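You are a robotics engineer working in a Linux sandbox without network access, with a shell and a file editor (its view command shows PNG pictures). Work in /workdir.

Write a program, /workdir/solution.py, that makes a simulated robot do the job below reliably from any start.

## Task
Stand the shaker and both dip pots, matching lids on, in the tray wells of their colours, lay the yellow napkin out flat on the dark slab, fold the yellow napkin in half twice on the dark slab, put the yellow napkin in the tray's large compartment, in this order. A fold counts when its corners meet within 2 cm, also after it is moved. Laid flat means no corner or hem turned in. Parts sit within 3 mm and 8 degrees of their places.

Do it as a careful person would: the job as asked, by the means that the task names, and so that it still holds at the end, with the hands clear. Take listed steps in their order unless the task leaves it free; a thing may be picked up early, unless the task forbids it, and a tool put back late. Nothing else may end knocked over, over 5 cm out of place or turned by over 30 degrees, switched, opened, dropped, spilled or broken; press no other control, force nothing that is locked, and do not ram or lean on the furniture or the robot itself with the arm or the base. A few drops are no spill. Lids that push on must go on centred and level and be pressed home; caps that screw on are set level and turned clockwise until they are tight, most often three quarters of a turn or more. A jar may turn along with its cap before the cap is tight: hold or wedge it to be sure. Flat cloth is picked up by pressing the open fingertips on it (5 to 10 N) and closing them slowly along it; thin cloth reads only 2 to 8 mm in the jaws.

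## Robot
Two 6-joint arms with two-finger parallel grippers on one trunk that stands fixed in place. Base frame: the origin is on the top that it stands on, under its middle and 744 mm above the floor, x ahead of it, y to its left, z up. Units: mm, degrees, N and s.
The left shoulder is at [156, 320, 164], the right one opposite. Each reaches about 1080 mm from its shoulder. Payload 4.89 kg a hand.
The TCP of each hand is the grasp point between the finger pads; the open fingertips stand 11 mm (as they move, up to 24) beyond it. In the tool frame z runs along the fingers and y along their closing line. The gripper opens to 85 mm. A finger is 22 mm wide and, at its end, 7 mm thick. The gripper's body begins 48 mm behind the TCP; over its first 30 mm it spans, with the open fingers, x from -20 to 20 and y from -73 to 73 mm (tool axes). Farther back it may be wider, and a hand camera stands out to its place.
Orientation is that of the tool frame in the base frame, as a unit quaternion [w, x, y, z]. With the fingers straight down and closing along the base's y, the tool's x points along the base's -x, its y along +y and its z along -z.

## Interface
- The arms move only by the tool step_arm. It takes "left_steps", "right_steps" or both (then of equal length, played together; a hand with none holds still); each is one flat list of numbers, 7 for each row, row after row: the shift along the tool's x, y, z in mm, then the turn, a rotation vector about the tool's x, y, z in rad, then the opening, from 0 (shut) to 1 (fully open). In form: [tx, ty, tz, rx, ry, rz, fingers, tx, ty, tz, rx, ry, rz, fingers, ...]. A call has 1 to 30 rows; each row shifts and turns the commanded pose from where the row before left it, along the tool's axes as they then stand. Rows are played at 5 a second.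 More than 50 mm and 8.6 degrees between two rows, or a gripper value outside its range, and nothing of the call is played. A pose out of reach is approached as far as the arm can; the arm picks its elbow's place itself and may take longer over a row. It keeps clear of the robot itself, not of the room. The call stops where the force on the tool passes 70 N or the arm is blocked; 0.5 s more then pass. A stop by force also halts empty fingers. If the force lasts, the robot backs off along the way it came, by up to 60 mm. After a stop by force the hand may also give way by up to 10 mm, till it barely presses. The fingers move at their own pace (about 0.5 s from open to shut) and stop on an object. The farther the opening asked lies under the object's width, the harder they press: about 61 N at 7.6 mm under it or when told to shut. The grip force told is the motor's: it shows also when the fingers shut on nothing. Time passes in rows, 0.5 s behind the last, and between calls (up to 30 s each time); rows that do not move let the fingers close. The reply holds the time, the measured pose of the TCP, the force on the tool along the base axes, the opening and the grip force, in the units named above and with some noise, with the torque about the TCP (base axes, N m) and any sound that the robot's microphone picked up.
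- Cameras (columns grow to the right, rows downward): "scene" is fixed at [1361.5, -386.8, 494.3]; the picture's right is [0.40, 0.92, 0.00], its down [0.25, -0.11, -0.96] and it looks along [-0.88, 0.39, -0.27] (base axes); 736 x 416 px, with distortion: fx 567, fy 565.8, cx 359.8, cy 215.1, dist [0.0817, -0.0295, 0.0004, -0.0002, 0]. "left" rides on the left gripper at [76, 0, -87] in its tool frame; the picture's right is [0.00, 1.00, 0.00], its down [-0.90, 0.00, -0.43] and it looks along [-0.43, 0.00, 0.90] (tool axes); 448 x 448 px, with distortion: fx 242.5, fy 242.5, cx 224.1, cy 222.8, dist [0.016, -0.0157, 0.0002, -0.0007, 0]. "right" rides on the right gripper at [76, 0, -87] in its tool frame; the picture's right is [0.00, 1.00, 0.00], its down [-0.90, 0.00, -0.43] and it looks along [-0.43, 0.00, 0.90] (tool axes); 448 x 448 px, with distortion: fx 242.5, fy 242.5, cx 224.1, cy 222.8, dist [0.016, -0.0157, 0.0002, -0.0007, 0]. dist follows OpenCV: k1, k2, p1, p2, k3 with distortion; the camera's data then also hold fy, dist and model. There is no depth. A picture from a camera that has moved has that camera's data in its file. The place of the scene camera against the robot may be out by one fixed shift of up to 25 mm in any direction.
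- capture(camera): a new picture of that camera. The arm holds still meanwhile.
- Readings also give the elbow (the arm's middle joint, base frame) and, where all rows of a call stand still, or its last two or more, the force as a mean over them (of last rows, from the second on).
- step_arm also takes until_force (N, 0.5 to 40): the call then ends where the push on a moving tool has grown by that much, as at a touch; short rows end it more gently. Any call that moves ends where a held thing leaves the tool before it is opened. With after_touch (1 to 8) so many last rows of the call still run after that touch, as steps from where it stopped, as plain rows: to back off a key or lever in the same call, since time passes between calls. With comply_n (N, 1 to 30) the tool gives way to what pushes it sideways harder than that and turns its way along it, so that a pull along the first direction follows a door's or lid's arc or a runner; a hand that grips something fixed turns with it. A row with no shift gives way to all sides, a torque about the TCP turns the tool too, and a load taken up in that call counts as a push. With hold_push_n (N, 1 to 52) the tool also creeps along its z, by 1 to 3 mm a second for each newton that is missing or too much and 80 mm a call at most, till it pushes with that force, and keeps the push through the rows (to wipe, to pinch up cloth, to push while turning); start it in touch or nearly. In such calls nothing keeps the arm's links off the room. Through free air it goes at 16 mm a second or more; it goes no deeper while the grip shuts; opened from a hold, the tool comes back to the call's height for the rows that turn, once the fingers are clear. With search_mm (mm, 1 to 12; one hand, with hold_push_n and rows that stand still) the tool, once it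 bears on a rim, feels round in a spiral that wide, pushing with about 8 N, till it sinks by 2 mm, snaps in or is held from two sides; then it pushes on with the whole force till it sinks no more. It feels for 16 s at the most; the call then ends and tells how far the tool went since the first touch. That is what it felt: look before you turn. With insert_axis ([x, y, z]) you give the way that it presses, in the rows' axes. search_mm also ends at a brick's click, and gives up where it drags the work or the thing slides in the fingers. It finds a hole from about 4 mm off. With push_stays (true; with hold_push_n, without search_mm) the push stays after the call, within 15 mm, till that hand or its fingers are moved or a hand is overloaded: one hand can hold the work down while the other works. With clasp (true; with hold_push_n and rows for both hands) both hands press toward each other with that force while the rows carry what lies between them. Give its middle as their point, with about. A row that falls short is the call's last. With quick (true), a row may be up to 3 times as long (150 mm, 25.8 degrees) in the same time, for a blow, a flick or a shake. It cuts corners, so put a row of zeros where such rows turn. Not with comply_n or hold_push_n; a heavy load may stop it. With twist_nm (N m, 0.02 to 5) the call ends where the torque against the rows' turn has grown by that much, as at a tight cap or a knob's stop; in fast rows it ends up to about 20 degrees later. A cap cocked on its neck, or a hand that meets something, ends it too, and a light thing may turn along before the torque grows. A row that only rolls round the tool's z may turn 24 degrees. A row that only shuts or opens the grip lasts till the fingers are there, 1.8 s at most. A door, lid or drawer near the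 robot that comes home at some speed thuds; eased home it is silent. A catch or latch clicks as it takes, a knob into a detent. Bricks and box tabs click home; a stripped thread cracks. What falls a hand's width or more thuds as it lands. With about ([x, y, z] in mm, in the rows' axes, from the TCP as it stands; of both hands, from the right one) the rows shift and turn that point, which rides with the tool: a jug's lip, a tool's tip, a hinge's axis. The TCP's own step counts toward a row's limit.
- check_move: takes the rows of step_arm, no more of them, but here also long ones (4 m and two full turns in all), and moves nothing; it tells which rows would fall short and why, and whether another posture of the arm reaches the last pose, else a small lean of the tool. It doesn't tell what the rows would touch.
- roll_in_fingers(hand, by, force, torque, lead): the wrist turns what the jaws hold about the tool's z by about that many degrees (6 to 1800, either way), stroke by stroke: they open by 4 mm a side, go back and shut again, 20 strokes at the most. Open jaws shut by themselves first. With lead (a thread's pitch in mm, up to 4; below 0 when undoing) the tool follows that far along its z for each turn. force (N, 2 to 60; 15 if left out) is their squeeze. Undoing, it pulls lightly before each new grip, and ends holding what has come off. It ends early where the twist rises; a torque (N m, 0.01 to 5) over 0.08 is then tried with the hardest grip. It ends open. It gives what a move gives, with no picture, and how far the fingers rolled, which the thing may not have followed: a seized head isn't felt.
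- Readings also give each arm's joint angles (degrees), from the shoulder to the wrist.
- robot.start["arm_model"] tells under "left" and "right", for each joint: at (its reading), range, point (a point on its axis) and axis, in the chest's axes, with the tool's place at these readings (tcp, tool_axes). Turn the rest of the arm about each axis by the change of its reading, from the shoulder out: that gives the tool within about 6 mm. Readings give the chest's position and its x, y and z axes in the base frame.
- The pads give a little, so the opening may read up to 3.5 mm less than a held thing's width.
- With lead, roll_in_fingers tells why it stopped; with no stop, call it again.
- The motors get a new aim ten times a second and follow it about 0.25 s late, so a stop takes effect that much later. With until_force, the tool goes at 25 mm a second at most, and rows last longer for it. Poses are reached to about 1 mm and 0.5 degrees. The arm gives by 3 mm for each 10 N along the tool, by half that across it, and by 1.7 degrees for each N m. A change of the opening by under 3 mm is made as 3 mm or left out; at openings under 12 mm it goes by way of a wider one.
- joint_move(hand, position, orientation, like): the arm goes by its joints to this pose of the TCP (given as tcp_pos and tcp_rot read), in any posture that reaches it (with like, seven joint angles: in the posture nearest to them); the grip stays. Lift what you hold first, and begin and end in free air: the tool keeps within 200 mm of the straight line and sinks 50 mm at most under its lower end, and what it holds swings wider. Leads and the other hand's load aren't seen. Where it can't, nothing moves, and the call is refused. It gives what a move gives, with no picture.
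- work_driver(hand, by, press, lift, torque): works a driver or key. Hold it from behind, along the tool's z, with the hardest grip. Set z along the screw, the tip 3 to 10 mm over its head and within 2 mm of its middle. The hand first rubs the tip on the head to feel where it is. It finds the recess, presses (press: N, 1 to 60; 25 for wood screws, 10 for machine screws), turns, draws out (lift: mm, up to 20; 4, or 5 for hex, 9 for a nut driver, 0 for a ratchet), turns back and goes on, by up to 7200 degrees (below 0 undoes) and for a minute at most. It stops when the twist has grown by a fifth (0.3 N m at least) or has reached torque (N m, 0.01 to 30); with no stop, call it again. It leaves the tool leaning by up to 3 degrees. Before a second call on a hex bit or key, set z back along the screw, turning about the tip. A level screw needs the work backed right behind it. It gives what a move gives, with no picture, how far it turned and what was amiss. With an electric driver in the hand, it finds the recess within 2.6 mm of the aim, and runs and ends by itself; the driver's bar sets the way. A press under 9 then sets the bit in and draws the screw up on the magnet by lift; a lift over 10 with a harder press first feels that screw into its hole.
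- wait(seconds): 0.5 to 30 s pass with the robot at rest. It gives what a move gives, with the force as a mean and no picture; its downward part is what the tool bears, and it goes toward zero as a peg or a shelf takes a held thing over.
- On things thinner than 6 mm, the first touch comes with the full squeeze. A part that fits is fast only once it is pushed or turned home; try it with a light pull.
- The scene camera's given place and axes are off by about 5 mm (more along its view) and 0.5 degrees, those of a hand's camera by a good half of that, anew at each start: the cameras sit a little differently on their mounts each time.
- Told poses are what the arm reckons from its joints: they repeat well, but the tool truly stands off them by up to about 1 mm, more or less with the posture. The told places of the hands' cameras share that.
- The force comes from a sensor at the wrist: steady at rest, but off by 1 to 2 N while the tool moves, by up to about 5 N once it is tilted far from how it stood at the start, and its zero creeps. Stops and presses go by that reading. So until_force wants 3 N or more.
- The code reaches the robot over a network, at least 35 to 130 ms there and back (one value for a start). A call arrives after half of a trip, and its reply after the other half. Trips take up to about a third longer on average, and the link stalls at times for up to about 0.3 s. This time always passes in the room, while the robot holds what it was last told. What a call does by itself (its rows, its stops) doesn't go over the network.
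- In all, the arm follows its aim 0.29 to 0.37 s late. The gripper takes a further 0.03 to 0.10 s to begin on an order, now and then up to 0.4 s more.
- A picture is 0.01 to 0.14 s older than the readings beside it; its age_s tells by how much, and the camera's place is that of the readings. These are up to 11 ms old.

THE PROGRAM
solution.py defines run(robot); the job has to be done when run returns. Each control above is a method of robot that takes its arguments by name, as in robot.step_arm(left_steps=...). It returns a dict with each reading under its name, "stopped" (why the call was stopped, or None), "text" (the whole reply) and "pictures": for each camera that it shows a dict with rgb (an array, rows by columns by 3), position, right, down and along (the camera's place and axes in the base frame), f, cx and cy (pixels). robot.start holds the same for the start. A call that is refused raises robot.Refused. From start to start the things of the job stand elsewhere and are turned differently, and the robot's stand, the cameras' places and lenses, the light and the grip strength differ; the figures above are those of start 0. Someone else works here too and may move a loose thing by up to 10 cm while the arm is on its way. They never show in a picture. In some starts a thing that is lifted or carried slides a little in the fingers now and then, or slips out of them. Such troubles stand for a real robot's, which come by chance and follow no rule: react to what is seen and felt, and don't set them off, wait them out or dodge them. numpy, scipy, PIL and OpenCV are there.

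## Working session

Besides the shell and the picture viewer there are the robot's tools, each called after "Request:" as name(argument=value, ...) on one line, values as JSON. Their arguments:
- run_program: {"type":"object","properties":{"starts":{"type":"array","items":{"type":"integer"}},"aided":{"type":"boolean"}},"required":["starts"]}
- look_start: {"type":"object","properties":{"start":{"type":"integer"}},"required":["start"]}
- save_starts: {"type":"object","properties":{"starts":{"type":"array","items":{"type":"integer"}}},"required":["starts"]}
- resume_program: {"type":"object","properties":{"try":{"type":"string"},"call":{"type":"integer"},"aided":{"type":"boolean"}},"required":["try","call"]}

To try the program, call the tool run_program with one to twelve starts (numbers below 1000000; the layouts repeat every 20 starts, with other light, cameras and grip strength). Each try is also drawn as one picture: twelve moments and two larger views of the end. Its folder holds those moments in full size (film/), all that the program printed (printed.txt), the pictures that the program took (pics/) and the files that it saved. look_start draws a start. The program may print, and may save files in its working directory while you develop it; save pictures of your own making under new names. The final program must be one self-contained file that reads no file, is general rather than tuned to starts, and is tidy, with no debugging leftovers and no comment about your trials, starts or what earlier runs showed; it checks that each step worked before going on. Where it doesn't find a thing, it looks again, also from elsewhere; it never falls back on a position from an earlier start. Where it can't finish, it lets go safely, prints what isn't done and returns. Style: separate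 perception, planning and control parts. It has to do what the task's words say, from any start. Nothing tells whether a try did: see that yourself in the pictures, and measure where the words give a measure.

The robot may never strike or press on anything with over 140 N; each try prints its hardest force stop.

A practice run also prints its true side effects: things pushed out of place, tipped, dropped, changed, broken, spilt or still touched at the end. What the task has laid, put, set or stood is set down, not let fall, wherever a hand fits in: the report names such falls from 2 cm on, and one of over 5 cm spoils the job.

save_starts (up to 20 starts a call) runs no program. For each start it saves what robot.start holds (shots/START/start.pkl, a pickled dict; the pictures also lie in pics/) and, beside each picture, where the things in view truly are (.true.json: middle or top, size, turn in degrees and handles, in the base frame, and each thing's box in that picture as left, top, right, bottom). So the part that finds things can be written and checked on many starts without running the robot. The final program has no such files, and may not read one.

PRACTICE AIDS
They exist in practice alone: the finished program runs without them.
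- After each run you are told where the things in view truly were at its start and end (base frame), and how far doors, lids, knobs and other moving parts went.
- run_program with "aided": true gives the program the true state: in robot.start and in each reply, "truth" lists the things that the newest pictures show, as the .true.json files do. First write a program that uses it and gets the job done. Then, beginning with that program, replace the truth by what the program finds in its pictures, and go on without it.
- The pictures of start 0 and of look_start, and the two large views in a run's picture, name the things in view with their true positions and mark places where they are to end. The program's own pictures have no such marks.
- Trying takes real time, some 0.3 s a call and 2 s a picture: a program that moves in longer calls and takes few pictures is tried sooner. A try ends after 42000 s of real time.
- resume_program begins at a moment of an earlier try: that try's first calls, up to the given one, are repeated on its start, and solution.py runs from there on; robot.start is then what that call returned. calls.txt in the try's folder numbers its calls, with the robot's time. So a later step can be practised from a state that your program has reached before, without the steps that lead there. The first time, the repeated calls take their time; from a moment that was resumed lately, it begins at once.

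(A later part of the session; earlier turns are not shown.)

```bash
cd /workdir && wc -l src/* && cat src/20_napkin.py src/55_eyes.py && cat dev/w.py dev/e40.py
```

```text
  149 src/00_head.py
  175 src/10_view.py
  265 src/15_things.py
  108 src/20_napkin.py
   92 src/30_kin.py
  144 src/40_plan.py
  369 src/45_drape.py
  190 src/50_control.py
  126 src/52_draping.py
   96 src/55_eyes.py
  140 src/60_rigid.py
   82 src/70_folding.py
 1936 total


# ======================================================================================
# Perception: the napkin
# ======================================================================================

# A straight stretch of the outline, with the cloth on its left; `square` tells at which ends it makes a right angle.
Edge = namedtuple("Edge", "start end square")


def fit_line(points):
    """A place on the line through points, and its direction from the first of them toward the last."""
    direction, place = cv2.fitLine(points.astype(np.float32), cv2.DIST_L1, 0, 0.01, 0.01).reshape(2, 2).astype(float)
    return place, direction * np.copysign(1, direction @ (points[-1] - points[0]))


def find_napkin(views, grid, on_wood):
    """The napkin on a grid of 1 mm, if the views show all of it. `on_wood` marks where the ground is yellowish too."""
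    colours = np.array([cv2.GaussianBlur(view.colours(grid), (5, 5), 1.0) for view in views])
    seen = np.isfinite(colours).all(-1)
    colours = np.take_along_axis(np.nan_to_num(colours), seen.argmax(0)[None, ..., None], axis=0)[0]
    red, green, blue = np.moveaxis(tone(colours), -1, 0)
    gold = (green - blue) * (red - green > -0.04) * (red - green < 0.8 * (green - blue))
    full = np.sort(gold, axis=None)[-9000]
    cloth = np.uint8(gold > full * np.where(on_wood, 0.76, 0.5))
    cloth = cv2.morphologyEx(cv2.morphologyEx(cloth, cv2.MORPH_OPEN, disc(3)), cv2.MORPH_CLOSE, disc(5))
    outlines = cv2.findContours(cloth, cv2.RETR_EXTERNAL, cv2.CHAIN_APPROX_NONE)[0]
    if full < 0.55 or not outlines:
        return None
    cells = tuple(max(outlines, key=cv2.contourArea)[:, 0, ::-1].T)
    napkin = Napkin(grid[cells][:, :2])
    return napkin if napkin.area > 8000 and ndimage.binary_erosion(seen.any(0), iterations=3)[cells].all() else None


class Napkin:
    """The napkin as its outline, which runs counterclockwise, shows it from above."""

    def __init__(self, outline):
        self.outline = outline
        self.contour = outline.astype(np.float32)
        moments = cv2.moments(self.contour[:, None])
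        self.area = moments["m00"]
        self.centre = np.array([moments["m10"], moments["m01"]]) / self.area

    def depth(self, place):
        """How far a place lies inside the outline."""
        return cv2.pointPolygonTest(self.contour, (float(place[0]), float(place[1])), True)

    def chord(self, place, direction):
        """How far the cloth reaches back (below 0) and ahead from a place along a direction."""
        offsets = self.outline - place
        sides = offsets @ left_of(direction) > 0
        crossings = offsets[sides != np.roll(sides, 1)] @ direction
        if self.depth(place) < 1:
            return np.zeros(2)
        return np.array([crossings[crossings < 0].max(), crossings[crossings > 0].min()])

    def edges(self, band):
        """The straight stretches of the outline, cut to where a band of this depth along them is all cloth."""
        bends = cv2.approxPolyDP(self.contour, 8, True)[:, 0]
        marks = sorted(np.linalg.norm(self.outline - bend, axis=1).argmin() for bend in bends)
        for begin, end in zip(marks, marks[1:] + [marks[0] + len(self.outline)]):
            points = self.outline.take(range(begin + 8, end - 8), axis=0, mode="wrap")
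            if len(points) > 50:
                place, along = fit_line(points)
                rim, shallow, middle, deep = (self.chord(place + depth * left_of(along), along) for depth in (6, 25, band, 85))
                back, ahead = max(rim[0], shallow[0], middle[0]), min(rim[1], shallow[1], middle[1])
                square = (abs(deep - shallow) < 14) & (abs(middle - shallow) < 12) & (abs(rim - shallow) < 25)
                yield Edge(place + back * along, place + ahead * along, square)

    def hem(self, yaw, side):
        """The box of the whole cloth behind a hem that lies open from corner to corner and faces about a heading, or None."""
        for start, end, _ in self.edges(25):
            facing = bearing(end - start) - 90
            if self.area > 0.5 * side ** 2 and 0.8 * side < span(start, end) < 1.08 * side and abs(wrap(facing - yaw)) < 50:
                return (start + end) / 2 - side / 2 * heading(facing), facing, side, span(start, end)
        return None

    def corners(self):
        """The corners of the four-sided figure that the outline follows best."""
        corners = cv2.boxPoints(cv2.minAreaRect(self.contour)).astype(float)
        for reach in (40, 14, 7):
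            lines = []
            for start, end in zip(corners, np.roll(corners, -1, axis=0)):
                along, offsets = unit(end - start), self.outline - (start + end) / 2
                near = (abs(offsets @ along) < 0.4 * span(start, end)) & (abs(offsets @ left_of(along)) < reach)
                place, along = fit_line(self.outline[near]) if near.sum() > 30 else (start, along)
                lines.append([*left_of(along), -left_of(along) @ place])
            crossings = np.cross(np.roll(lines, 1, axis=0), lines)
            corners = crossings[:, :2] / crossings[:, 2:]
        return corners

    def box(self, yaw):
        """The smallest rectangle round the outline: its middle, its axis nearest to a heading, its length that way, its width."""
        centre, sides, angle = cv2.minAreaRect(self.contour)
        axis = yaw + wrap(angle - yaw, 90)
        return (np.array(centre), axis, *(sides if abs(wrap(axis - angle, 180)) < 45 else sides[::-1]))

    def is_flat(self):
        """Whether it shows as a full square, with no corner or hem turned in."""
        corners = self.corners()
        sides = np.linalg.norm(corners - np.roll(corners, 1, axis=0), axis=1)
        return (sides.min() > max(0.94 * sides.max(), 260) and min(map(self.depth, corners)) > -12.5
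                and self.area > 0.905 * max(self.box(0)[2:]) ** 2)

    def tip(self):
        """The place on the outline that sticks out farthest."""
        return self.outline[np.linalg.norm(self.outline - self.centre, axis=1).argmax()]


class Eyes:
    """Takes the hand cameras to where they are needed, and keeps the site up to date with what they show."""

    CALIBRATION_VIEWS = ((-90, 400, 17), (0, 430, 40), (90, 400, 17), (180, 330, 5))  # yaw, distance, tilt
    THINGS = (("red", "pot"), ("green", "pot"), ("red", "lid"), ("green", "lid"), ("grey", "shaker"))

    def __init__(self, arms):
        self.arms, self.planner, self.site = arms, arms.planner, arms.planner.site
        self.mounts = {hand: np.zeros(6) for hand in HANDS}
        self.whites = {hand: 1.0 for hand in HANDS}
        self.overviews = []

    def view(self, hand):
        own, other = (arm_shape(side, self.arms.joints(side))[1] for side in (hand, OTHER[hand]))
        return View(self.arms.picture(hand), self.mounts[hand], self.whites[hand], joined(part(own, ARM), other, TRUNK))

    def aim_at(self, target, distance, hands=None, yaws=range(0, 360, 20), tilts=(17, 32, 2), sight=17):
        """Brings a camera to look at a place, from above if it can. Returns its hand, or None."""
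        hands = hands or (HANDS if target[1] > 150 else HANDS[::-1])
        for tilt, hand, _ in itertools.product(tilts, hands, range(2)):
            rots = np.array([tool_rot(yaw, tilt) for yaw in yaws])
            pose = self.planner.view_pose(hand, np.asarray(target, float), distance, self.arms.joints(hand), rots, sight)
            if pose is not None:
                try:
                    self.arms.travel({hand: pose}, cone=view_cone(pose, target))
                    return hand
                except NoWay:
                    continue
        return None

    def look(self, target, distance, **how):
        """A view of a place, in a list that is empty if no camera gets there."""
        hand = self.aim_at(target, distance, **how)
        return [self.view(hand)] if hand else []

    def _assume_wall(self, normal):
        """Till the table's end has been seen, the room is taken to end where the left arm does."""
        links = arm_shape("left", self.arms.joints("left"))[1]
        self.site.wall = normal, (np.maximum(links.starts @ normal, links.ends @ normal) + links.radii).max() + 18

    def find_bearings(self):
        """Finds the slab, and by its edges the table's height and how the cameras truly sit."""
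        self._assume_wall(np.array([0.0, 1.0, 0.0]))
        slab = first(find_slab(view) for side in (-40, 140, -200) for view in self.look((320, side, 0), 520))
        if slab is None:
            raise Trouble("the dark slab isn't to be seen")
        self._assume_wall(slab.axes()[:, 1])
        pictures = [(hand, self.arms.picture(hand)) for hand in HANDS[::-1] for yaw, distance, tilt in self.CALIBRATION_VIEWS
                    if self.aim_at(slab.centre, distance, [hand], MIRROR[hand][1] * (yaw + np.arange(-40, 41, 20)), (tilt, 17))]
        self.site.slab, self.mounts = calibrate(pictures, slab)
        self.site.level = self.site.slab.centre[2]
        views = {hand: [View(picture, self.mounts[hand]) for side, picture in pictures if side == hand] for hand in HANDS}
        self.whites = {hand: table_white(views[hand], self.site.slab) if views[hand] else 1.0 for hand in HANDS}
        self.site.brink = find_brink(views["left"] + views["right"], self.site.slab)

    def survey(self):
        """Looks over the whole table, each time from other places, and finds its end."""
        slab, self.overviews = self.site.slab, []
        for ahead, left in ((0, 430), (-200, 130), (20, -130), (-200, -350), (60, -450)):
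            target = slab.centre + slab.axes() @ at_height((ahead, left) + self.planner.random.uniform(-30, 30, 2), 0)
            self.overviews += self.look(target, 500)
        self.site.wall = find_wall(self.overviews, slab) or self.site.wall

    def take_stock(self):
        """Finds the tray and all things anew, and makes sure of each from close by."""
        self.survey()
        site, grid = self.site, self.site.grid()
        pattern = site.tray or tray_from_wells(site.level * UP, at_height((2 * WELL_PITCH, 0), site.level), 90)
        guess = find_tray(self.overviews, grid, pattern, ["well", "pot", "lid"] if site.tray else ["well"])
        tray = guess and first(measure_tray(view, guess) for view in self.look(guess.wells["grey"].foot, 290))
        if tray is None:
            raise Trouble("the tray isn't to be seen")
        site.tray, site.things = tray, {key: in_place(tray, key) for key in site.seated}
        for key in self.THINGS:
            if key not in site.seated:
                guesses = likely_things(self.overviews, grid, site.free_room(grid) < 20, *key, tray.scale)
                guesses = [guess._replace(foot=site.ground(guess.foot)) for guess in guesses] + [in_place(tray, key)]
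                found = first(measure_thing(view, guess) for guess in guesses for view in self.look(guess.circle(), 270))
                if found:
                    site.things[key] = found

    def see_napkin(self, place, reach):
        """The napkin from above, which is thought to lie within a reach of a place; else it is sought farther."""
        site, views = self.site, []
        squarely = site.slab.yaw + np.add.outer((0, 90, 180, 270), (-15, 0, 15)).ravel()
        for distance, off in ((max(2.35 * reach, 280), 0), (520, 0), (520, 130), (520, 130), (520, 200)):
            target = site.ground(place[:2] + off * heading(self.planner.random.uniform(0, 360)))
            views += (self.look(target, distance, yaws=squarely, tilts=(8, 20), sight=8)
                      or self.look(target, distance, tilts=(8, 20, 32), sight=8))
            grid = level_grid(place, 600, 1.0, site.ground(place)[2] + 3)
            napkin = views and find_napkin(views, grid, site.on_tray(grid))
            if napkin:
                return napkin
        raise Trouble("the napkin isn't to be seen")
import json
MOCK='MOCK' in os.environ
def record(**k):
    with open('rec.jsonl','a') as f: f.write(json.dumps(k,default=lambda a:np.round(a,1).tolist())+'\n')
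def corners(robot):
    if MOCK: return np.array(robot.truth['dark slab']['top'])+[[160,-160,0],[160,160,0],[-160,160,0],[-160,-160,0.]]
    return np.array(robot.truth['yellow napkin']['own_corners'],float)
class Stop(Exception): pass
class LabDraping(Draping):
    def run(s,d):
        s.move=d; s.rec.update(kind=type(d).__name__,grasp=d.grasp._asdict(),lay=d.lay._asdict(),leans=d.leans,holds=d.holds,pinches=[],W=[]); r=Draping.run(s,d); s.rec['held']=r; return r
    def state(s): a=s.arms; return [(h[0],a.opening[h],a.width(h),a.squeeze(h)) for h in s.move.holds]
    def snap(s,name):
        a=s.arms
        for c in list(s.move.holds)[:1+(name=='r')]: a.picture(c); print('tag',a.robot.npic,'w%s%s'%(name,TAG(s.rec)))
        s.rec['C'+name]=corners(a.robot); s.rec['P'+name]=[a.pose(h).pos+23.7*a.pose(h).rot[:,2] for h in s.move.holds]; s.rec['F'+name]=[a.force(h) for h in s.move.holds]
    def pinch(s,g,hands,press): Draping.pinch(s,g,hands,press); s.rec['pinches'].append(s.state())
    def scoop(s,m): r=Draping.scoop(s,m); s.rec['pinches'].append(s.state()); s.snap('r'); return r
    def follow(s,st,step): Draping.follow(s,st,step); s.rec['W'].append(s.state())
    def carry(s,m):
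        r=Draping.carry(s,m)
        if r and m.grasp.lean: s.snap('d')
        return r
    def pat(s,m): s.snap('p'); Draping.pat(s,m)
    def slide(s,m): r=Draping.slide(s,m); s.snap('d'); return r
def TAG(rec): return 'sh' if rec.get('kind')=='Flatten' else 'st' if rec.get('kind')=='Trail' else ('sl','','a','b')[rec['stage']] if rec.get('kind')=='Slide' else ('s','f1','f2','in')[rec['stage']]
class LabFolding(Folding):
    LOOKS=11
    def __init__(s,eyes,D=LabDraping):
        Folding.__init__(s,eyes); s.r=eyes.arms.robot; s.draping=D(eyes.arms); s.draping.rec={'stage':0}; s.var={}; s.n=0
    def look(s):
        rec=s.draping.rec; tag=TAG(rec); nap=Folding.look(s) if not MOCK or not s.n else s.fake(tag); s.n+=1; note(s.r,tag,nap); t=s.r.truth['yellow napkin']; s.pending=dict(rec,tag=tag,C1=corners(s.r),Q=nap.corners(),box=nap.box(s.lead),area=nap.area,open=t['lies_open'],top=t['top_z']-s.site.level,pic=s.r.npic,t=s.r.last['time'],var=s.var,lead=s.lead,side=s.side,slab=s.site.slab,brink=s.site.brink,comp=s.site.tray.compartment,crease=s.crease,outline=nap.outline[::2])
        return nap
    def fake(s,tag):
        l,w={'s':(160,140),'sh':(160,160),'sl':(160,140),'f1':(160,80),'a':(160,80)}.get(tag,(80,80)); P=np.array([[l,-w],[l,w],[-l,w],[-l,-w],[l,-w]])@turn(UP,s.site.slab.yaw)[:2,:2].T+s.place[:2]
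        return Napkin(np.vstack([np.linspace(a,b,int(span(a,b)),endpoint=False) for a,b in zip(P,P[1:])]))
    def judge(s,nap):
        was=s.stage; st=Folding.judge(s,nap); record(**s.pending,judged=st); s.draping.rec={'stage':st,'C0':corners(s.r)}; s.after(was,st,nap); return st
    def after(s,was,st,nap):
        if st<was and was>=2 or s.n>s.LOOKS: raise Stop
def prepare(robot,rigid=False):
    if MOCK:
        T=robot.truth; sl=T['dark slab']; S=np.array(sl['top'],float); site=Site(); site.level=S[2]; site.slab=Square(S,sl['yaw']+90,210); n=site.slab.axes()[:,1]; site.wall=(n,n@S+636); site.brink=233.
        tr=T['bamboo tasting tray']; sc=tr['size'][1]/322; A=turn(UP,tr['yaw']); site.tray=tray_from_wells(*[at_height(tr['centre'],S[2])+A@[k*74.5,114.4,0]*sc for k in(-1,1)],-90); return Eyes(Arms(robot,Planner(site)))
    eyes=start_eyes(robot)
    if rigid: print('left',Setting(eyes).run()); report_rigid(robot)
    else: eyes.THINGS=(); eyes.take_stock()
    return eyes
def main(robot):
    k=startno()//20%12; eyes=prepare(robot,True); F=LabFolding(eyes); F.LOOKS=13; v=F.var=dict(firm=k%2,over=(24,28,32)[k%3])
    ClothPlanner.OVERHANG=v['over']; Draping.FIRM=(Drape,Spread)[:1+v['firm']]
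    try: print('left',F.run())
    except Stop: pass
```

```bash
cd /workdir && cat src/60_rigid.py src/50_control.py
```

```text
# ======================================================================================
# The job: shaker, pots and lids
# ======================================================================================

class Setting:
    """Stands the shaker and the pots in their wells and puts the lids on."""

    ORDER = (("grey", "shaker"), ("red", "pot"), ("green", "pot"), ("red", "lid"), ("green", "lid"))
    TRIES, WAYS, NUDGES = 5, 8, 7

    def __init__(self, eyes):
        self.eyes, self.arms, self.planner, self.site = eyes, eyes.arms, eyes.planner, eyes.site

    def run(self):
        """Returns the things that are not in their places."""
        seated, stale = self.site.seated, True
        for key in self.ORDER:
            for _ in range(self.TRIES):
                if key in seated or key[1] == "lid" and (key[0], "pot") not in seated:
                    break
                try:
                    if stale:
                        self.eyes.take_stock()
                    self.bring(key)
                    seated.append(key)
                    stale = False
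                except Trouble as trouble:
                    print("%s %s: %s" % (*key, trouble))
                    self.arms.let_go()
                    stale = True
        return [key for key in self.ORDER if key not in seated]

    def bring(self, key):
        """Takes a thing to its place by the first way that the arms can go."""
        if key not in self.site.things:
            raise Trouble("it isn't to be seen")
        holder = holder_of(self.site.tray, key)
        for _ in range(self.WAYS):
            thing = self.site.things[key]
            plan = self.plan(thing, holder.seat())
            try:
                if plan is None:
                    self.pass_over(thing, holder.seat())
                elif self.carry(thing, holder.seat(), *plan, holder):
                    return
            except NoWay:
                continue
        raise Trouble("it doesn't come home")

    def plan(self, thing, foot):
        return self.planner.transfer(thing, foot, {hand: self.arms.joints(hand) for hand in HANDS})

    def pass_over(self, thing, goal):
        """Stands a thing on a bare part of the slab, where it can be gripped anew."""
        for view in self.eyes.look(self.site.slab.centre, 480):
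            for spot in bare_spots(view, self.site):
                plan = self.plan(thing, spot)
                if plan and self.plan(thing._replace(foot=spot), goal):
                    return self.carry(thing, spot, *plan)
        raise Trouble("no arm reaches both it and its place")

    def carry(self, thing, foot, hand, take_rot, put_rot, holder=None):
        """Takes a thing to a place, or into its holder there. Returns whether it is seen and felt to sit right."""
        thing = self.take(hand, thing, take_rot)
        try:
            self.hover(hand, thing._replace(foot=foot), put_rot)
            if holder:
                foot = self.measure(hand, holder).seat()
        except Trouble:
            if self.holds(hand, thing):
                self.hover(hand, thing, take_rot)
                self.put(hand, thing, take_rot, nudges=0)
            raise
        thing = thing._replace(foot=foot)
        proud = self.put(hand, thing, put_rot, self.NUDGES if holder else 0)
        self.site.things[thing.key] = self.measure(hand, thing)
        off = span(self.site.things[thing.key].foot, foot)
        print("put", thing.key, hand, round(np.degrees(np.arcsin(put_rot[2, 0]))), round(proud, 1), round(off, 1))  # DEBUG
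        return off < (3.5 if proud < 2.5 else 1.5)

    def hover(self, hand, thing, rot):
        look, *descent = [{hand: pose} for pose in grip_line(thing, rot, self.site.level)]
        self.arms.travel(look, descent)

    def measure(self, hand, thing):
        seen = measure_thing(self.eyes.view(hand), thing)
        if seen is None:
            raise Trouble("the %s %s isn't where it should be" % thing.key)
        return seen

    def holds(self, hand, thing):
        return abs(self.arms.width(hand) - thing.shape.width) < 5.5

    def take(self, hand, thing, rot):
        """Looks at a thing once more, grips it and lifts it. Returns it as it stood."""
        self.hover(hand, thing, rot)
        thing = self.measure(hand, thing)
        look, over, near, hold = grip_line(thing, rot, self.site.level)
        wide = min(thing.shape.width + GRIP_MARGIN, FULL_OPENING)
        self.arms.move({hand: (over, wide)}, {hand: near}, step=30)
        met = self.arms.glide({hand: hold}, step=5, until_force=6)
        if not met:
            self.arms.grip({hand: thing.shape.width - 10})
        if met or not self.holds(hand, thing):
            self.arms.grip({hand: wide})
            self.arms.move({hand: near}, {hand: over}, {hand: look})
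            raise Trouble("the fingers didn't get round it")
        self.arms.move({hand: near}, step=13)
        self.arms.move({hand: over}, {hand: look}, step=35)
        return thing

    def put(self, hand, thing, rot, nudges):
        """Sets the held thing down on its foot's place and lets go. Returns how much too high it came to rest.

        Where it catches on a rim, it is lifted a little and nudged away from the side that bore.
        Where it bears under its middle it stands flat, and has only slid in the fingers.
        """
        arms = self.arms
        look, over, near, hold = grip_line(thing, rot, self.site.level)
        if not self.holds(hand, thing):
            raise Trouble("it slipped out of the fingers")
        arms.move({hand: over}, {hand: near}, step=30)
        for nudges_left in range(nudges, -1, -1):
            arms.touch(hand, arms.aim[hand].pos[2] - hold.pos[2] + 5, step=1.5)
            off = arms.pose(hand).pos - hold.pos
            if off[2] < 2 or not nudges_left:
                break
            foot = thing.foot + off
            away = foot - arms.bearing_point(hand, foot[2])
            print("nudge", off.round(1), away.round())  # DEBUG
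            if np.linalg.norm(away) < 0.35 * thing.shape.girth:
                arms.touch(hand, 8, step=1.5)
                off[2] = 0.0
                break
            arms.glide({hand: shifted(arms.aim[hand], 1.4 * unit(away))})
        arms.grip({hand: thing.shape.width + 16})
        arms.move({hand: shifted(arms.aim[hand], 26 * UP)}, {hand: over}, *[{hand: (look, FULL_OPENING)}] * 3, step=30)
        return off[2]
# ======================================================================================
# Control
# ======================================================================================

class Arms:
    """Turns poses in the base frame into the robot's relative steps, and keeps its latest readings."""

    MAX_ROWS = 30
    GIVE = 0.22  # mm by which a hand on cloth yields to each newton
    FELL_SHORT = "fell short"

    def __init__(self, robot, planner):
        self.robot = robot
        self.planner = planner
        self.readings = robot.start
        self.aim = {hand: self.pose(hand) for hand in HANDS}
        self.opening = {hand: 0.0 if self.readings[hand + "_grip_force"] > 5 else min(self.width(hand), FULL_OPENING)
                        for hand in HANDS}

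    def pose(self, hand):
        w, x, y, z = self.readings[hand + "_tcp_rot"]
        return Pose(np.array(self.readings[hand + "_tcp_pos"], float), Rotation.from_quat([x, y, z, w]).as_matrix())

    def width(self, hand):
        return float(self.readings[hand + "_width"])

    def squeeze(self, hand):
        return float(self.readings[hand + "_grip_force"])

    def force(self, hand):
        return np.array(self.readings[hand + "_ft_force"], float)

    def joints(self, hand):
        reckoned = arm_joints(hand, self.aim[hand])
        return np.delete(self.readings[hand + "_joint angles"], 2) if np.isnan(reckoned).any() else reckoned

    def wait(self, seconds=0.5):
        self.readings = self.robot.wait(seconds=seconds)

    def picture(self, camera):
        return self.robot.capture(camera=camera)["pictures"][camera]

    def _rows(self, hand, path):
        rows, last = [], self.aim[hand]
        for pose, opening in path:
            rows += [*(last.rot.T @ (pose.pos - last.pos)), *Rotation.from_matrix(last.rot.T @ pose.rot).as_rotvec(),
                     np.clip(opening / FULL_OPENING, 0, 1)]
            last = pose
        return [float(value) for value in rows]

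    def _rebase(self, hands, trust):
        for hand in hands:
            self.aim[hand] = between(self.aim[hand], self.pose(hand), trust)

    def _astray(self, hand):
        pose, aim = self.pose(hand), self.aim[hand]
        slack = 0.5 * np.linalg.norm(self.force(hand))
        return np.linalg.norm(pose.pos - aim.pos) > 7 + slack or angle_between(pose.rot, aim.rot) > 3 + slack / 2

    def play(self, paths, **options):
        """Plays one (pose, opening) a row for each hand. Returns why it stopped early, or None."""
        for start in range(0, len(next(iter(paths.values()))), self.MAX_ROWS):
            parts = {hand: path[start:start + self.MAX_ROWS] for hand, path in paths.items()}
            steps = {hand + "_steps": self._rows(hand, part) for hand, part in parts.items()}
            self.readings = self.robot.step_arm(**steps, **options)
            stopped = self.readings["stopped"]
            for hand, part in parts.items():
                self.aim[hand], self.opening[hand] = part[-1]
            if not stopped and not options and any(map(self._astray, parts)):
                self.wait()
                stopped = self.FELL_SHORT if any(map(self._astray, parts)) else None
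            if stopped or options:
                self._rebase(parts, 1.0)
            if stopped:
                return stopped
        return None

    def glide(self, *stations, step=45.0, gradual=False, **options):
        """Straight moves through stations, each {hand: pose} or {hand: (pose, opening)}, at `step` mm a row.

        The fingers take a new opening at once, or `gradual`ly along the way.
        """
        now = {hand: (self.aim[hand], self.opening[hand]) for station in stations for hand in station}
        paths = {hand: [] for hand in now}
        for station in stations:
            goal = {**now, **{hand: (to, now[hand][1]) if isinstance(to, Pose) else to for hand, to in station.items()}}
            rows = int(np.ceil(max(max(np.linalg.norm(goal[hand][0].pos - now[hand][0].pos) / step,
                                       angle_between(goal[hand][0].rot, now[hand][0].rot) / 8.0, 1) for hand in now)))
            for hand in now:
                (start, was), (end, opening) = now[hand], goal[hand]
                paths[hand] += [(between(start, end, share), opening + gradual * (1 - share) * (was - opening))
                                for share in np.linspace(0, 1, rows + 1)[1:]]
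            now = goal
        return self.play(paths, **options)

    def move(self, *stations, **how):
        """A glide through free air, where a stop is trouble."""
        stopped = self.glide(*stations, **how)
        if stopped:
            raise (NoWay if stopped == self.FELL_SHORT else Trouble)("a move " + stopped)
        self._rebase(stations[-1], 0.5)

    def grip(self, openings):
        return self.play({hand: [(self.aim[hand], opening)] * 2 for hand, opening in openings.items()})

    def touch(self, hand, depth, force=3.0, step=3.0):
        """Goes straight down till the tool meets something. Returns whether it did."""
        return bool(self.glide({hand: shifted(self.aim[hand], -depth * UP)}, step=step, until_force=force))

    def press(self, hands, force):
        """Lowers hands from just over the table till each bears on it with this force."""
        self.wait()
        free = {hand: self.force(hand)[2] for hand in hands}
        for _ in range(12):
            missing = {hand: force - self.force(hand)[2] + free[hand] for hand in hands}
            if max(map(abs, missing.values())) < 0.7 + 0.06 * force:
                return
            self.play({hand: [(shifted(self.aim[hand], -(1.5 if lack > force - 0.5 else self.GIVE * lack) * UP),
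                               self.opening[hand])] * 3 for hand, lack in missing.items()})

    def bearing_point(self, hand, height):
        """Presses down lightly and backs off; the change in the load tells where, at a height, the tool bears."""
        start, loads = self.aim[hand], []
        for rise in (-1.5, 2.5):
            self.play({hand: [(shifted(start, rise * UP), self.opening[hand])] * 4})
            loads.append(np.append(self.force(hand), self.readings[hand + "_wrist_torque"]))
        force, torque = np.split(loads[0] - loads[1], 2)
        lever = (height - start.pos[2]) * force[:2] + left_of(torque)
        return at_height(start.pos[:2] + lever / max(force[2], 1.0), height)

    def rise(self, *hands):
        """Lifts hands straight up to the height for travel."""
        top = self.planner.site.level + TRAVEL_HEIGHT + 30
        low = {hand: shifted(self.aim[hand], (top - self.aim[hand].pos[2]) * UP)
               for hand in hands if self.aim[hand].pos[2] < top - 20}
        if low:
            self.glide(low)

    def let_go(self):
        """Sets down whatever the hands still hold, opens them and lifts them clear."""
        for hand in HANDS:
            if self.width(hand) > max(self.opening[hand] + 3, 8):
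                self.touch(hand, self.aim[hand].pos[2] - self.planner.site.level - 20, force=5, step=5)
        self.grip({hand: min(self.width(hand) + 20, FULL_OPENING) for hand in HANDS})
        self.rise(*HANDS)
        self.grip({hand: FULL_OPENING for hand in HANDS})

    def _swing(self, hand, goal):
        """Takes an arm to a posture by a clear way. Returns whether there was one."""
        if abs(goal - self.joints(hand)).max() < 0.05:
            return True
        route = self.planner.route(hand, self.joints(hand), goal, self.joints(OTHER[hand]))
        if route is None:
            return False
        fine = np.vstack([np.linspace(a, b, int(abs(b - a).max() * 3) + 2) for a, b in zip(route, route[1:])])
        poses, path = [Pose(*pose) for pose in zip(*arm_shape(hand, fine)[0])], [self.aim[hand]]
        for pose, following in zip(poses, poses[1:]):
            if np.linalg.norm(following.pos - path[-1].pos) > 47 or angle_between(following.rot, path[-1].rot) > 7.9:
                path.append(pose)
        try:
            self.move(*[{hand: pose} for pose in path[1:] + poses[-1:] * 3], step=49)
        except NoWay:
            return False
        return True

    def make_way(self, hand, poses, cone):
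        """Moves the other arm out of the way of poses that this hand is to take, and out of its camera's cone."""
        other = OTHER[hand]
        work = arm_joints(hand, stack(poses))
        work = np.vstack([np.linspace(self.joints(hand), work[0], 6), work])
        self.rise(*HANDS)
        self._swing(other, self.planner.best_rest(other, self.joints(other), work, cone))

    def travel(self, station, then=(), cone=None):
        """Takes the hands of a station to their raised poses, and makes sure that they can go on through others."""
        leader = next(iter(station))
        paths = {hand: [(to[hand], 0) if isinstance(to[hand], Pose) else to[hand] for to in then] for hand in station}
        self.make_way(leader, [station[leader], *(pose for pose, _ in paths[leader])], cone)
        for hand, pose in station.items():
            if not self._swing(hand, arm_joints(hand, pose)):
                self._give_up(hand, pose)
        if then:
            steps = {hand + "_steps": self._rows(hand, path) for hand, path in paths.items()}
            short = re.search(r"(left|right) hand would fall short: rows? (\d+)", self.robot.check_move(**steps)["text"])
            if short:
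                self._give_up(short[1], paths[short[1]][int(short[2]) - 1][0])

    def _give_up(self, hand, pose):
        self.planner.unreached[hand].append(arm_joints(hand, pose))
        raise NoWay("no clear way for the %s arm" % hand)
```

```bash
cd /workdir/dev && cat an3.py an5.py an6.py naps2.py wr.py hg.py; ls ../runs | grep ^032; cat mt.sh mk.sh
```

```text
from ana import *
import itertools
V=len(sys.argv)>2
for s,G in itertools.groupby(load(sys.argv[1]),lambda r:r['s']):
    G=list(G)
    def one(r):
        D=dists(r['C1']); P=r.get('pinches',[])
        grip='' if len(P)<=1 and not(V and r['tag'] in sys.argv[2]) else '('+';'.join(','.join('%g>%g/%d'%tuple(x[1:]) for x in p) for p in P)+')'
        lost='~' if r.get('held') and r['W'] and min(x[2] for x in r['W'][-1])<1 else ''
        return r['tag']+'!'*(not r.get('held'))+lost+grip+' '+str({'s':'%d%%'%(100*r['open'])+('/%d'%D[0] if r['open']>.85 else ''),'f1':D[:2],'a':D[:2]}.get('s' if r['tag'][0]=='s' else r['tag'],D[-1])).replace(' ','')+'=%d'%r['judged']
    print(s,*G[0]['var'].values(),':',' | '.join(map(one,G[1:])),'t%d'%G[-1]['t'])
"""fold 2: corners (ahead, left) from the grasp; fixed corners' shift; flap minus fixed corner, held and released"""
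from an4 import *
for r in load(sys.argv[1]):
    if r['tag']=='f2' and 'Cd' in r:
        g=r['grasp']; A=ax(g['yaw']); B,R,D,L=[(np.array(r[k])-g['middle'])@A for k in('C0','Cr','Cd','C1')]; o=np.argsort(B[:,0]); m,f=o[:2],o[2:]
        print(r['s'],r['leans'],[h[2] for h in r['holds'].values()],'T%d'%((r['lay']['yaw']-g['yaw']+180)%360-180),'h%d'%g['half'],'B',F(B[m]),'R',F(R[m]),'| fix',F([(D-B)[f].mean(0)[:2],(L-D)[f].mean(0)[:2]]),'| held',F(D[m]-D[f].mean(0)),'| laid',F(L[m]-L[f].mean(0)),'W',[w[1] for w in r['W'][-1]])
"""slides: before/after overhang of true corners, box error against the plan, force at the end"""
from an4 import *
for r in load(sys.argv[1]):
    if r.get('kind')=='Slide' and 'Cd' in r:
        c,yaw,_=r['slab']; A=ax(yaw); o=lambda C:((np.array(C)-c)@A-[r['brink'],0,0]); b=r['box']; e=(np.r_[b[0],0]-r['lay']['centre'])@A
        O=o(r['C1']); print(r['s'],r['tag'],r['var'].get('sl'),'cr',r['crease'],'mv',F([((np.array(r['lay']['end'])-r['grasp']['middle'])@A)[:2]]),'T%d'%((r['lay']['yaw']-r['grasp']['yaw']+180)%360-180),'err',F([e[:2]]),'%.1f'%((b[1]-yaw+45)%90-45),'box',F([b[2:]]),'F',F(r['Fd']),'over',F(O[O[:,0]>-30][:,[0,2]]))
"""python3 dev/naps2.py RUN scale tagregex a:b [startregex]"""
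import itertools
from naps import *
a=sys.argv+[None]; sc=float(a[2]); ims=[]; lo,hi=map(int,a[4].split(':'))
for d in sorted(glob.glob('runs/%s_*'%a[1])):
    if a[5] and not re.search(a[5],d.split('start')[1]): continue
    ims+=[label(shot(s,c,v,sc),d.split('start')[1][-3:]+' '+c['tag']+' %d'%(100*c['truth']['yellow napkin']['lies_open'])) for s,c,v in itertools.islice(tagged(d,a[3]),lo,hi)]
mont(ims,int(1700//ims[0].shape[1]))
"""python3 dev/wr.py RUN tagre [startre] [zoom]: crops round the fingertips"""
from naps import *
a=sys.argv+[None]*2; ims=[]; z=float(a[4] or 1.4)
for d in sorted(glob.glob('runs/%s_*'%a[1])):
    if a[3] and not re.search(a[3],d.split('start')[1]): continue
    for s,c,v in tagged(d,a[2]):
        im=np.asarray(c['pic']['rgb'])[195:335,149:299]; ims.append(label(cv2.resize(im,None,fx=z,fy=z,interpolation=cv2.INTER_CUBIC),d.split('start')[1][-3:]+' '+c['tag']+' '+c['cam'][0]))
mont(ims,int(1700//ims[0].shape[1]))
"""python3 dev/hg.py RUN tagre [startre]: scene crops of the hanging cloth and whole wrist pictures"""
from naps import *
a=sys.argv+[None]*2; ims=[]
for d in sorted(glob.glob('runs/%s_*'%a[1])):
    if a[3] and not re.search(a[3],d.split('start')[1]): continue
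    for n,tag in re.findall(r'^tag (\d+) (\S+)',open(d+'/log.txt').read(),re.M):
        if not re.search(a[2],tag): continue
        c=pickle.load(open(d+'/cap%03d.pk'%int(n),'rb')); im=np.asarray(c['pic']['rgb'])
        if c['cam']=='scene': u,v=Camera(c['pic']).pixels(np.array(c['truth']['yellow napkin']['centre'])); im=cv2.getRectSubPix(im,(150,150),(u,v))
        ims.append(label(cv2.resize(im,(280,280),interpolation=cv2.INTER_CUBIC),d.split('start')[1][-3:]+' '+tag+' '+c['cam'][0]))
mont(ims,6)
032_start1005
032_start1022
032_start1047
032_start1075
032_start1089
032_start1112
032_start1134
032_start1146
032_start1163
032_start1184
032_start960
032_start996
#!/bin/bash
cd /workdir; rm -rf /tmp/mock/000_start3; dev/mk.sh "$@"; MOCK=1 python3 dev/mock.py 3 runs/021_start303/cap001.pk | tail -4; grep -E "TROUBLE|Error|line " /tmp/mock/000_start3/log.txt | tail -4 | cut -c1-200; wc -l /tmp/mock/000_start3/rec.jsonl
#!/bin/bash
# usage: dev/mk.sh files...   builds solution.py from src (all but 90_run) + harness + files
cd /workdir; cat $(ls src/*.py | grep -v 90_) dev/harness.py "$@" > solution.py; python3 -m py_compile solution.py
python3 dev/undef.py
```

```bash
cd /workdir && cat src/40_plan.py; cat dev/harness.py
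```

```text
TRAVEL_HEIGHT = 125.0
GRIP_TILTS = (0, 15, 30, 45, 55)
GRIP_MARGIN = 24.0


def grip_line(thing, rot, level):
    """The poses by which a hand comes down on a thing: to look at it, over it, just clear of it and holding it."""
    shape, along = thing.shape, rot[:, 2]
    pad = thing.foot + (shape.tips + 11 * abs(rot[2, 0]) - 10 * along[2]) * UP
    hold = pad - (tip_reach(shape.width) - 10) * along
    near = hold + 26 * UP
    sight = rot @ unit([max(rot[2, 0] / along[2], -0.22), 0, 1])
    lens_on_foot = thing.foot - rot @ CAMERA_MOUNT
    look = lens_on_foot - sight * max(255 + shape.tips, (lens_on_foot[2] - level - TRAVEL_HEIGHT - 35) / sight[2])
    return [Pose(place, rot) for place in (look, near + 55 * unit(UP - along), near, hold)]


def view_cone(pose, target):
    """The space through which a hand's camera sees a place and its surroundings."""
    lens = pose.pos + pose.rot @ CAMERA_MOUNT
    centres = [lens + share * (target - lens) for share in (0.3, 0.55, 0.8)]
    return capsules([(centre, centre, 0.42 * np.linalg.norm(centre - lens)) for centre in centres])


class Planner:
    """Chooses postures and paths that keep clear of the robot, the table, the wall and the things."""

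    def __init__(self, site):
        self.site = site
        self.random = np.random.default_rng(0)
        self.unreached = {hand: [] for hand in HANDS}

    def room(self, hand, joints, opening=FULL_OPENING, other=None, travelling=False, things=None):
        """Room (mm) of postures to everything known, and to the other arm if its joint angles are given."""
        links = arm_shape(hand, np.nan_to_num(joints), opening)[1]
        moving = part(links, MOVING)
        ends = np.array(moving[:2])
        lows = (ends[..., 2] - self.site.level if travelling else self.site.over_table(ends)).min(0) - moving.radii
        rooms = [own_room(joints, links), self.site.over_background(np.linspace(*ends[..., 0, :], 12)).min(0) - 0.8 * moving.radii[0],
                 lows[..., 1:].min(-1) - TRAVEL_HEIGHT if travelling else 4 * (lows[..., :-2].min(-1) - 12)]
        if self.site.wall is not None:
            normal, distance = self.site.wall
            rooms.append(distance - 15 - ((ends @ normal).max(0) + moving.radii).max(-1))
        if other is not None:
            rooms.append(mutual_room(links, arm_shape(OTHER[hand], np.nan_to_num(other), opening)[1]))
        if things is not None:
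            rooms.append(2 * gap(moving, things))
        rooms += [np.where(self.effort(joints, posture) < 14, -1, np.inf) for posture in self.unreached[hand] if not travelling]
        return np.nan_to_num(np.min(np.broadcast_arrays(*rooms), axis=0), nan=-999.0)

    @staticmethod
    def effort(start, goal):
        return np.linalg.norm((goal - start) * [1, 1, 1, 0.6, 0.6, 0.4], axis=-1)

    def route(self, hand, start, goal, other):
        """Postures that lead from start to goal, straight or by way of others; None if there is no way."""
        least = min(self.room(hand, np.array([start, goal]), other=other, travelling=True).min() - 2, 5)

        def clear(a, b):
            steps = np.linspace(a, b, int(abs(b - a).max() / 2.5) + 2)
            return self.room(hand, steps, other=other, travelling=True).min() >= least

        if clear(start, goal):
            return [start, goal]
        spread = self.random.uniform(0.3, 1.5, (600, 1)) * [25, 20, 30, 20, 10, 50]
        ways = start + self.random.uniform(0, 1, (600, 6)) * (goal - start) + self.random.normal(0, spread)
        places = arm_shape(hand, ways)[0].pos
        ways = ways[(self.room(hand, ways, other=other, travelling=True) > 10)
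                    & (places[:, 0] > 0) & (abs(places[:, 1]) < 780) & (places[:, 2] < 650)]
        ways = ways[np.argsort(self.effort(start, ways) + self.effort(ways, goal))][:120]
        firsts, lasts = [], []
        for way in ways:
            first, last = clear(start, way), clear(way, goal)
            if first and last:
                return [start, way, goal]
            firsts += [way] * int(first)
            lasts += [way] * int(last)
        return next(([start, a, b, goal] for a, b in itertools.product(firsts[:15], lasts[:15]) if clear(a, b)), None)

    def rests(self, hand, roll=0.0):
        """Raised postures in which an arm can wait."""
        rests = np.array([[swing, lift, bend, lift + bend, 90, roll] for swing in range(-90, 21, 15)
                          for lift, bend in ((-15, 100), (0, 80), (15, 50))], float)
        return rests[self.room(hand, rests, travelling=True) > 5]

    def room_from_resting(self, hand, work):
        """The room that the other arm can leave to each row of postures by waiting in the right place."""
        links = arm_shape(hand, np.nan_to_num(work))[1]
        return np.max([mutual_room(links, arm_shape(OTHER[hand], rest)[1]).min(-1) for rest in self.rests(OTHER[hand])], axis=0)

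    def best_rest(self, hand, joints, work, cone):
        """Where an arm waits while the other takes the postures `work`, and perhaps looks through a cone."""
        rests = np.vstack([joints, self.rests(hand, joints[5])])
        rooms = mutual_room(arm_shape(OTHER[hand], work)[1], arm_shape(hand, rests[:, None])[1])
        worth = np.minimum(rooms, 60).mean(-1) + 4 * np.minimum(rooms.min(-1), 30)
        if cone is not None:
            worth += 0.5 * np.minimum(gap(part(arm_shape(hand, rests)[1], OUTER), cone), 20)
        return rests[np.argmax(worth - 0.1 * self.effort(joints, rests))]

    def view_pose(self, hand, target, distance, joints, rots, sight):
        """The handiest pose from which a hand's camera sees a place, with no part of its arm or the trunk between.

        `sight` is the angle between the fingers and the line of sight.
        """
        lenses = target - distance * rots @ turn([0, 1, 0], -sight) @ UP
        poses = Pose(lenses - rots @ CAMERA_MOUNT, rots)
        postures = arm_joints(hand, poses)
        ray = capsules([(lenses, target + 0 * lenses, 25)])
        arm = part(arm_shape(hand, np.nan_to_num(postures))[1], ARM)
        rooms = np.min([self.room(hand, postures), self.room(hand, postures, travelling=True),
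                        self.room_from_resting(hand, postures[:, None]), gap(ray, arm), gap(ray, TRUNK)], axis=0)
        if rooms.max() < 3:
            return None
        worth = np.minimum(rooms, 25) - 0.15 * self.effort(joints, np.nan_to_num(postures))
        best = np.argmax(np.where(rooms < 3, -np.inf, worth))
        return Pose(poses.pos[best], rots[best])

    def best_grip(self, hand, thing, tilt, joints):
        """The best way to hold a thing where it stands with a given tilt: its worth, orientation and posture."""
        lines = [grip_line(thing, tool_rot(yaw, tilt), self.site.level) for yaw in range(0, 360, 10)]
        postures = arm_joints(hand, stack([stack(line) for line in lines]))
        others = self.site.obstacles(apart_from=thing)
        rooms = self.room(hand, postures, thing.shape.width + GRIP_MARGIN, things=others).min(-1)
        usable = rooms > 1
        if usable.any():
            rooms[usable] = np.minimum(rooms[usable], self.room_from_resting(hand, postures[usable]))
        worth = np.where(rooms > 1, np.minimum(rooms, 24) - 0.3 * tilt - 0.03 * self.effort(joints, postures[:, 0]), -np.inf)
        best = worth.argmax()
        return worth[best], lines[best][0].rot, postures[best, 0]

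    def transfer(self, thing, foot, joints):
        """The hand, of those in `joints`, and its two orientations that best bring a thing to a place; None if none can."""
        best, most = None, -np.inf
        for tilt, hand in itertools.product(GRIP_TILTS, joints):
            if most > 2 * (24 - 0.3 * tilt):
                break
            taking, take_rot, posture = self.best_grip(hand, thing, tilt, joints[hand])
            if np.isfinite(taking):
                putting, put_rot, _ = self.best_grip(hand, thing._replace(foot=foot), tilt, posture)
                if taking + putting > most:
                    best, most = (hand, take_rot, put_rot), taking + putting
        return best

# ---------------- dev harness ----------------
import os, pickle, time, traceback, builtins
def print(*a):
    with open('log.txt','a') as f: f.write(' '.join(str(x) for x in a)+'\n')
def startno(): return int(os.getcwd().split('start')[-1].split('_')[0]) if 'start' in os.getcwd() else 0
def runno(): return int(os.path.basename(os.getcwd()).split('_')[0])
def things(r):
    t=r.get('truth') or []
    return {x['name']:x for x in (t if isinstance(t,list) else t['things'])}
class Proxy:
    def __init__(s,r):
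        s._r=r; s.start=r.start; s.Refused=r.Refused; s.n=0; s.truth=things(r.start); s.npic=0; s.last=r.start
    def __getattr__(s,name):
        f=getattr(s._r,name)
        def call(**kw):
            r=f(**kw); s.n+=1
            if name=='check_move':
                if 'every row' not in r['text']: print('   check',r['text'][:200])
                return r
            s.truth.update(things(r)); s.fresh=things(r)
            if name=='capture':
                s.npic+=1
                pickle.dump({'pic':r['pictures'][kw['camera']],'truth':things(r),'cam':kw['camera'],'read':{k:v for k,v in s.last.items() if k not in('pictures','truth','text')}},open('cap%03d.pk'%s.npic,'wb'))
                print('  #%d cap%03d %s'%(s.n,s.npic,kw['camera']))
            else:
                s.last=r
                hs=[h for h in HANDS if h+'_steps' in kw] or HANDS
                print('  #%d t%.1f'%(s.n,r['time']),name[:4],*['%s %s F%s w%.1f g%.0f'%(h[0].upper(),r[h+'_tcp_pos'],r[h+'_ft_force'],r[h+'_width'],r[h+'_grip_force']) for h in hs],(r['stopped'] or '')[:110], r.get('sound') or '')
            return r
        return call
def save(n,im): cv2.imwrite(n+'.png',im[...,::-1])
def run(robot):
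    t0=time.time()
    try: main(Proxy(robot))
    except Exception:
        print(traceback.format_exc()); builtins.print('EXC',traceback.format_exc()[-300:])
    print('real',round(time.time()-t0))
def report_rigid(robot):
    T=robot.truth
    if 'bamboo tasting tray' not in T: return
    tr=T['bamboo tasting tray']; sc=tr['size'][1]/322; A=turn(UP,tr['yaw']); z=tr['foot_top_z'][0]
    print('RIGID',*['%.1f/z%d/t%d'%(span(T[n]['centre'],T[n[:-4]]['centre'] if 'lid' in n else tr['centre']+A@[k*74.5,114.4,0]*sc),T[n]['foot_top_z'][0]-z,T[n]['tilt']) for n,k in(('pepper shaker',0),('salsa pot',-1),('guacamole pot',1),('salsa pot lid',-1),('guacamole pot lid',1)) if n in T])
def start_eyes(robot):
    eyes=Eyes(Arms(robot,Planner(Site()))); eyes.find_bearings(); pickle.dump((tuple(eyes.site.slab),eyes.mounts,eyes.whites),open('eyes.pk','wb')); return eyes
def nap_truth(robot):
    t=robot.truth['yellow napkin']; C=np.array(t['own_corners']); D=sorted(int(np.linalg.norm(C[i]-C[j])) for i in range(4) for j in range(i))
    return t,C,D
def note(robot,tag,nap):
    t,C,D=nap_truth(robot); Q=nap.corners(); print('tag',robot.npic,tag)
    print('>',tag,'open',t['lies_open'],'top',round(t['top_z']-C[:,2].min()),'D',[d for d in D if d<100] or D[:4],'vis',[int(span(a,b)) for a,b in zip(Q,np.roll(Q,1,0))],[int(-nap.depth(q)) for q in Q],round(nap.area**.5))
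    return t,C,D
```

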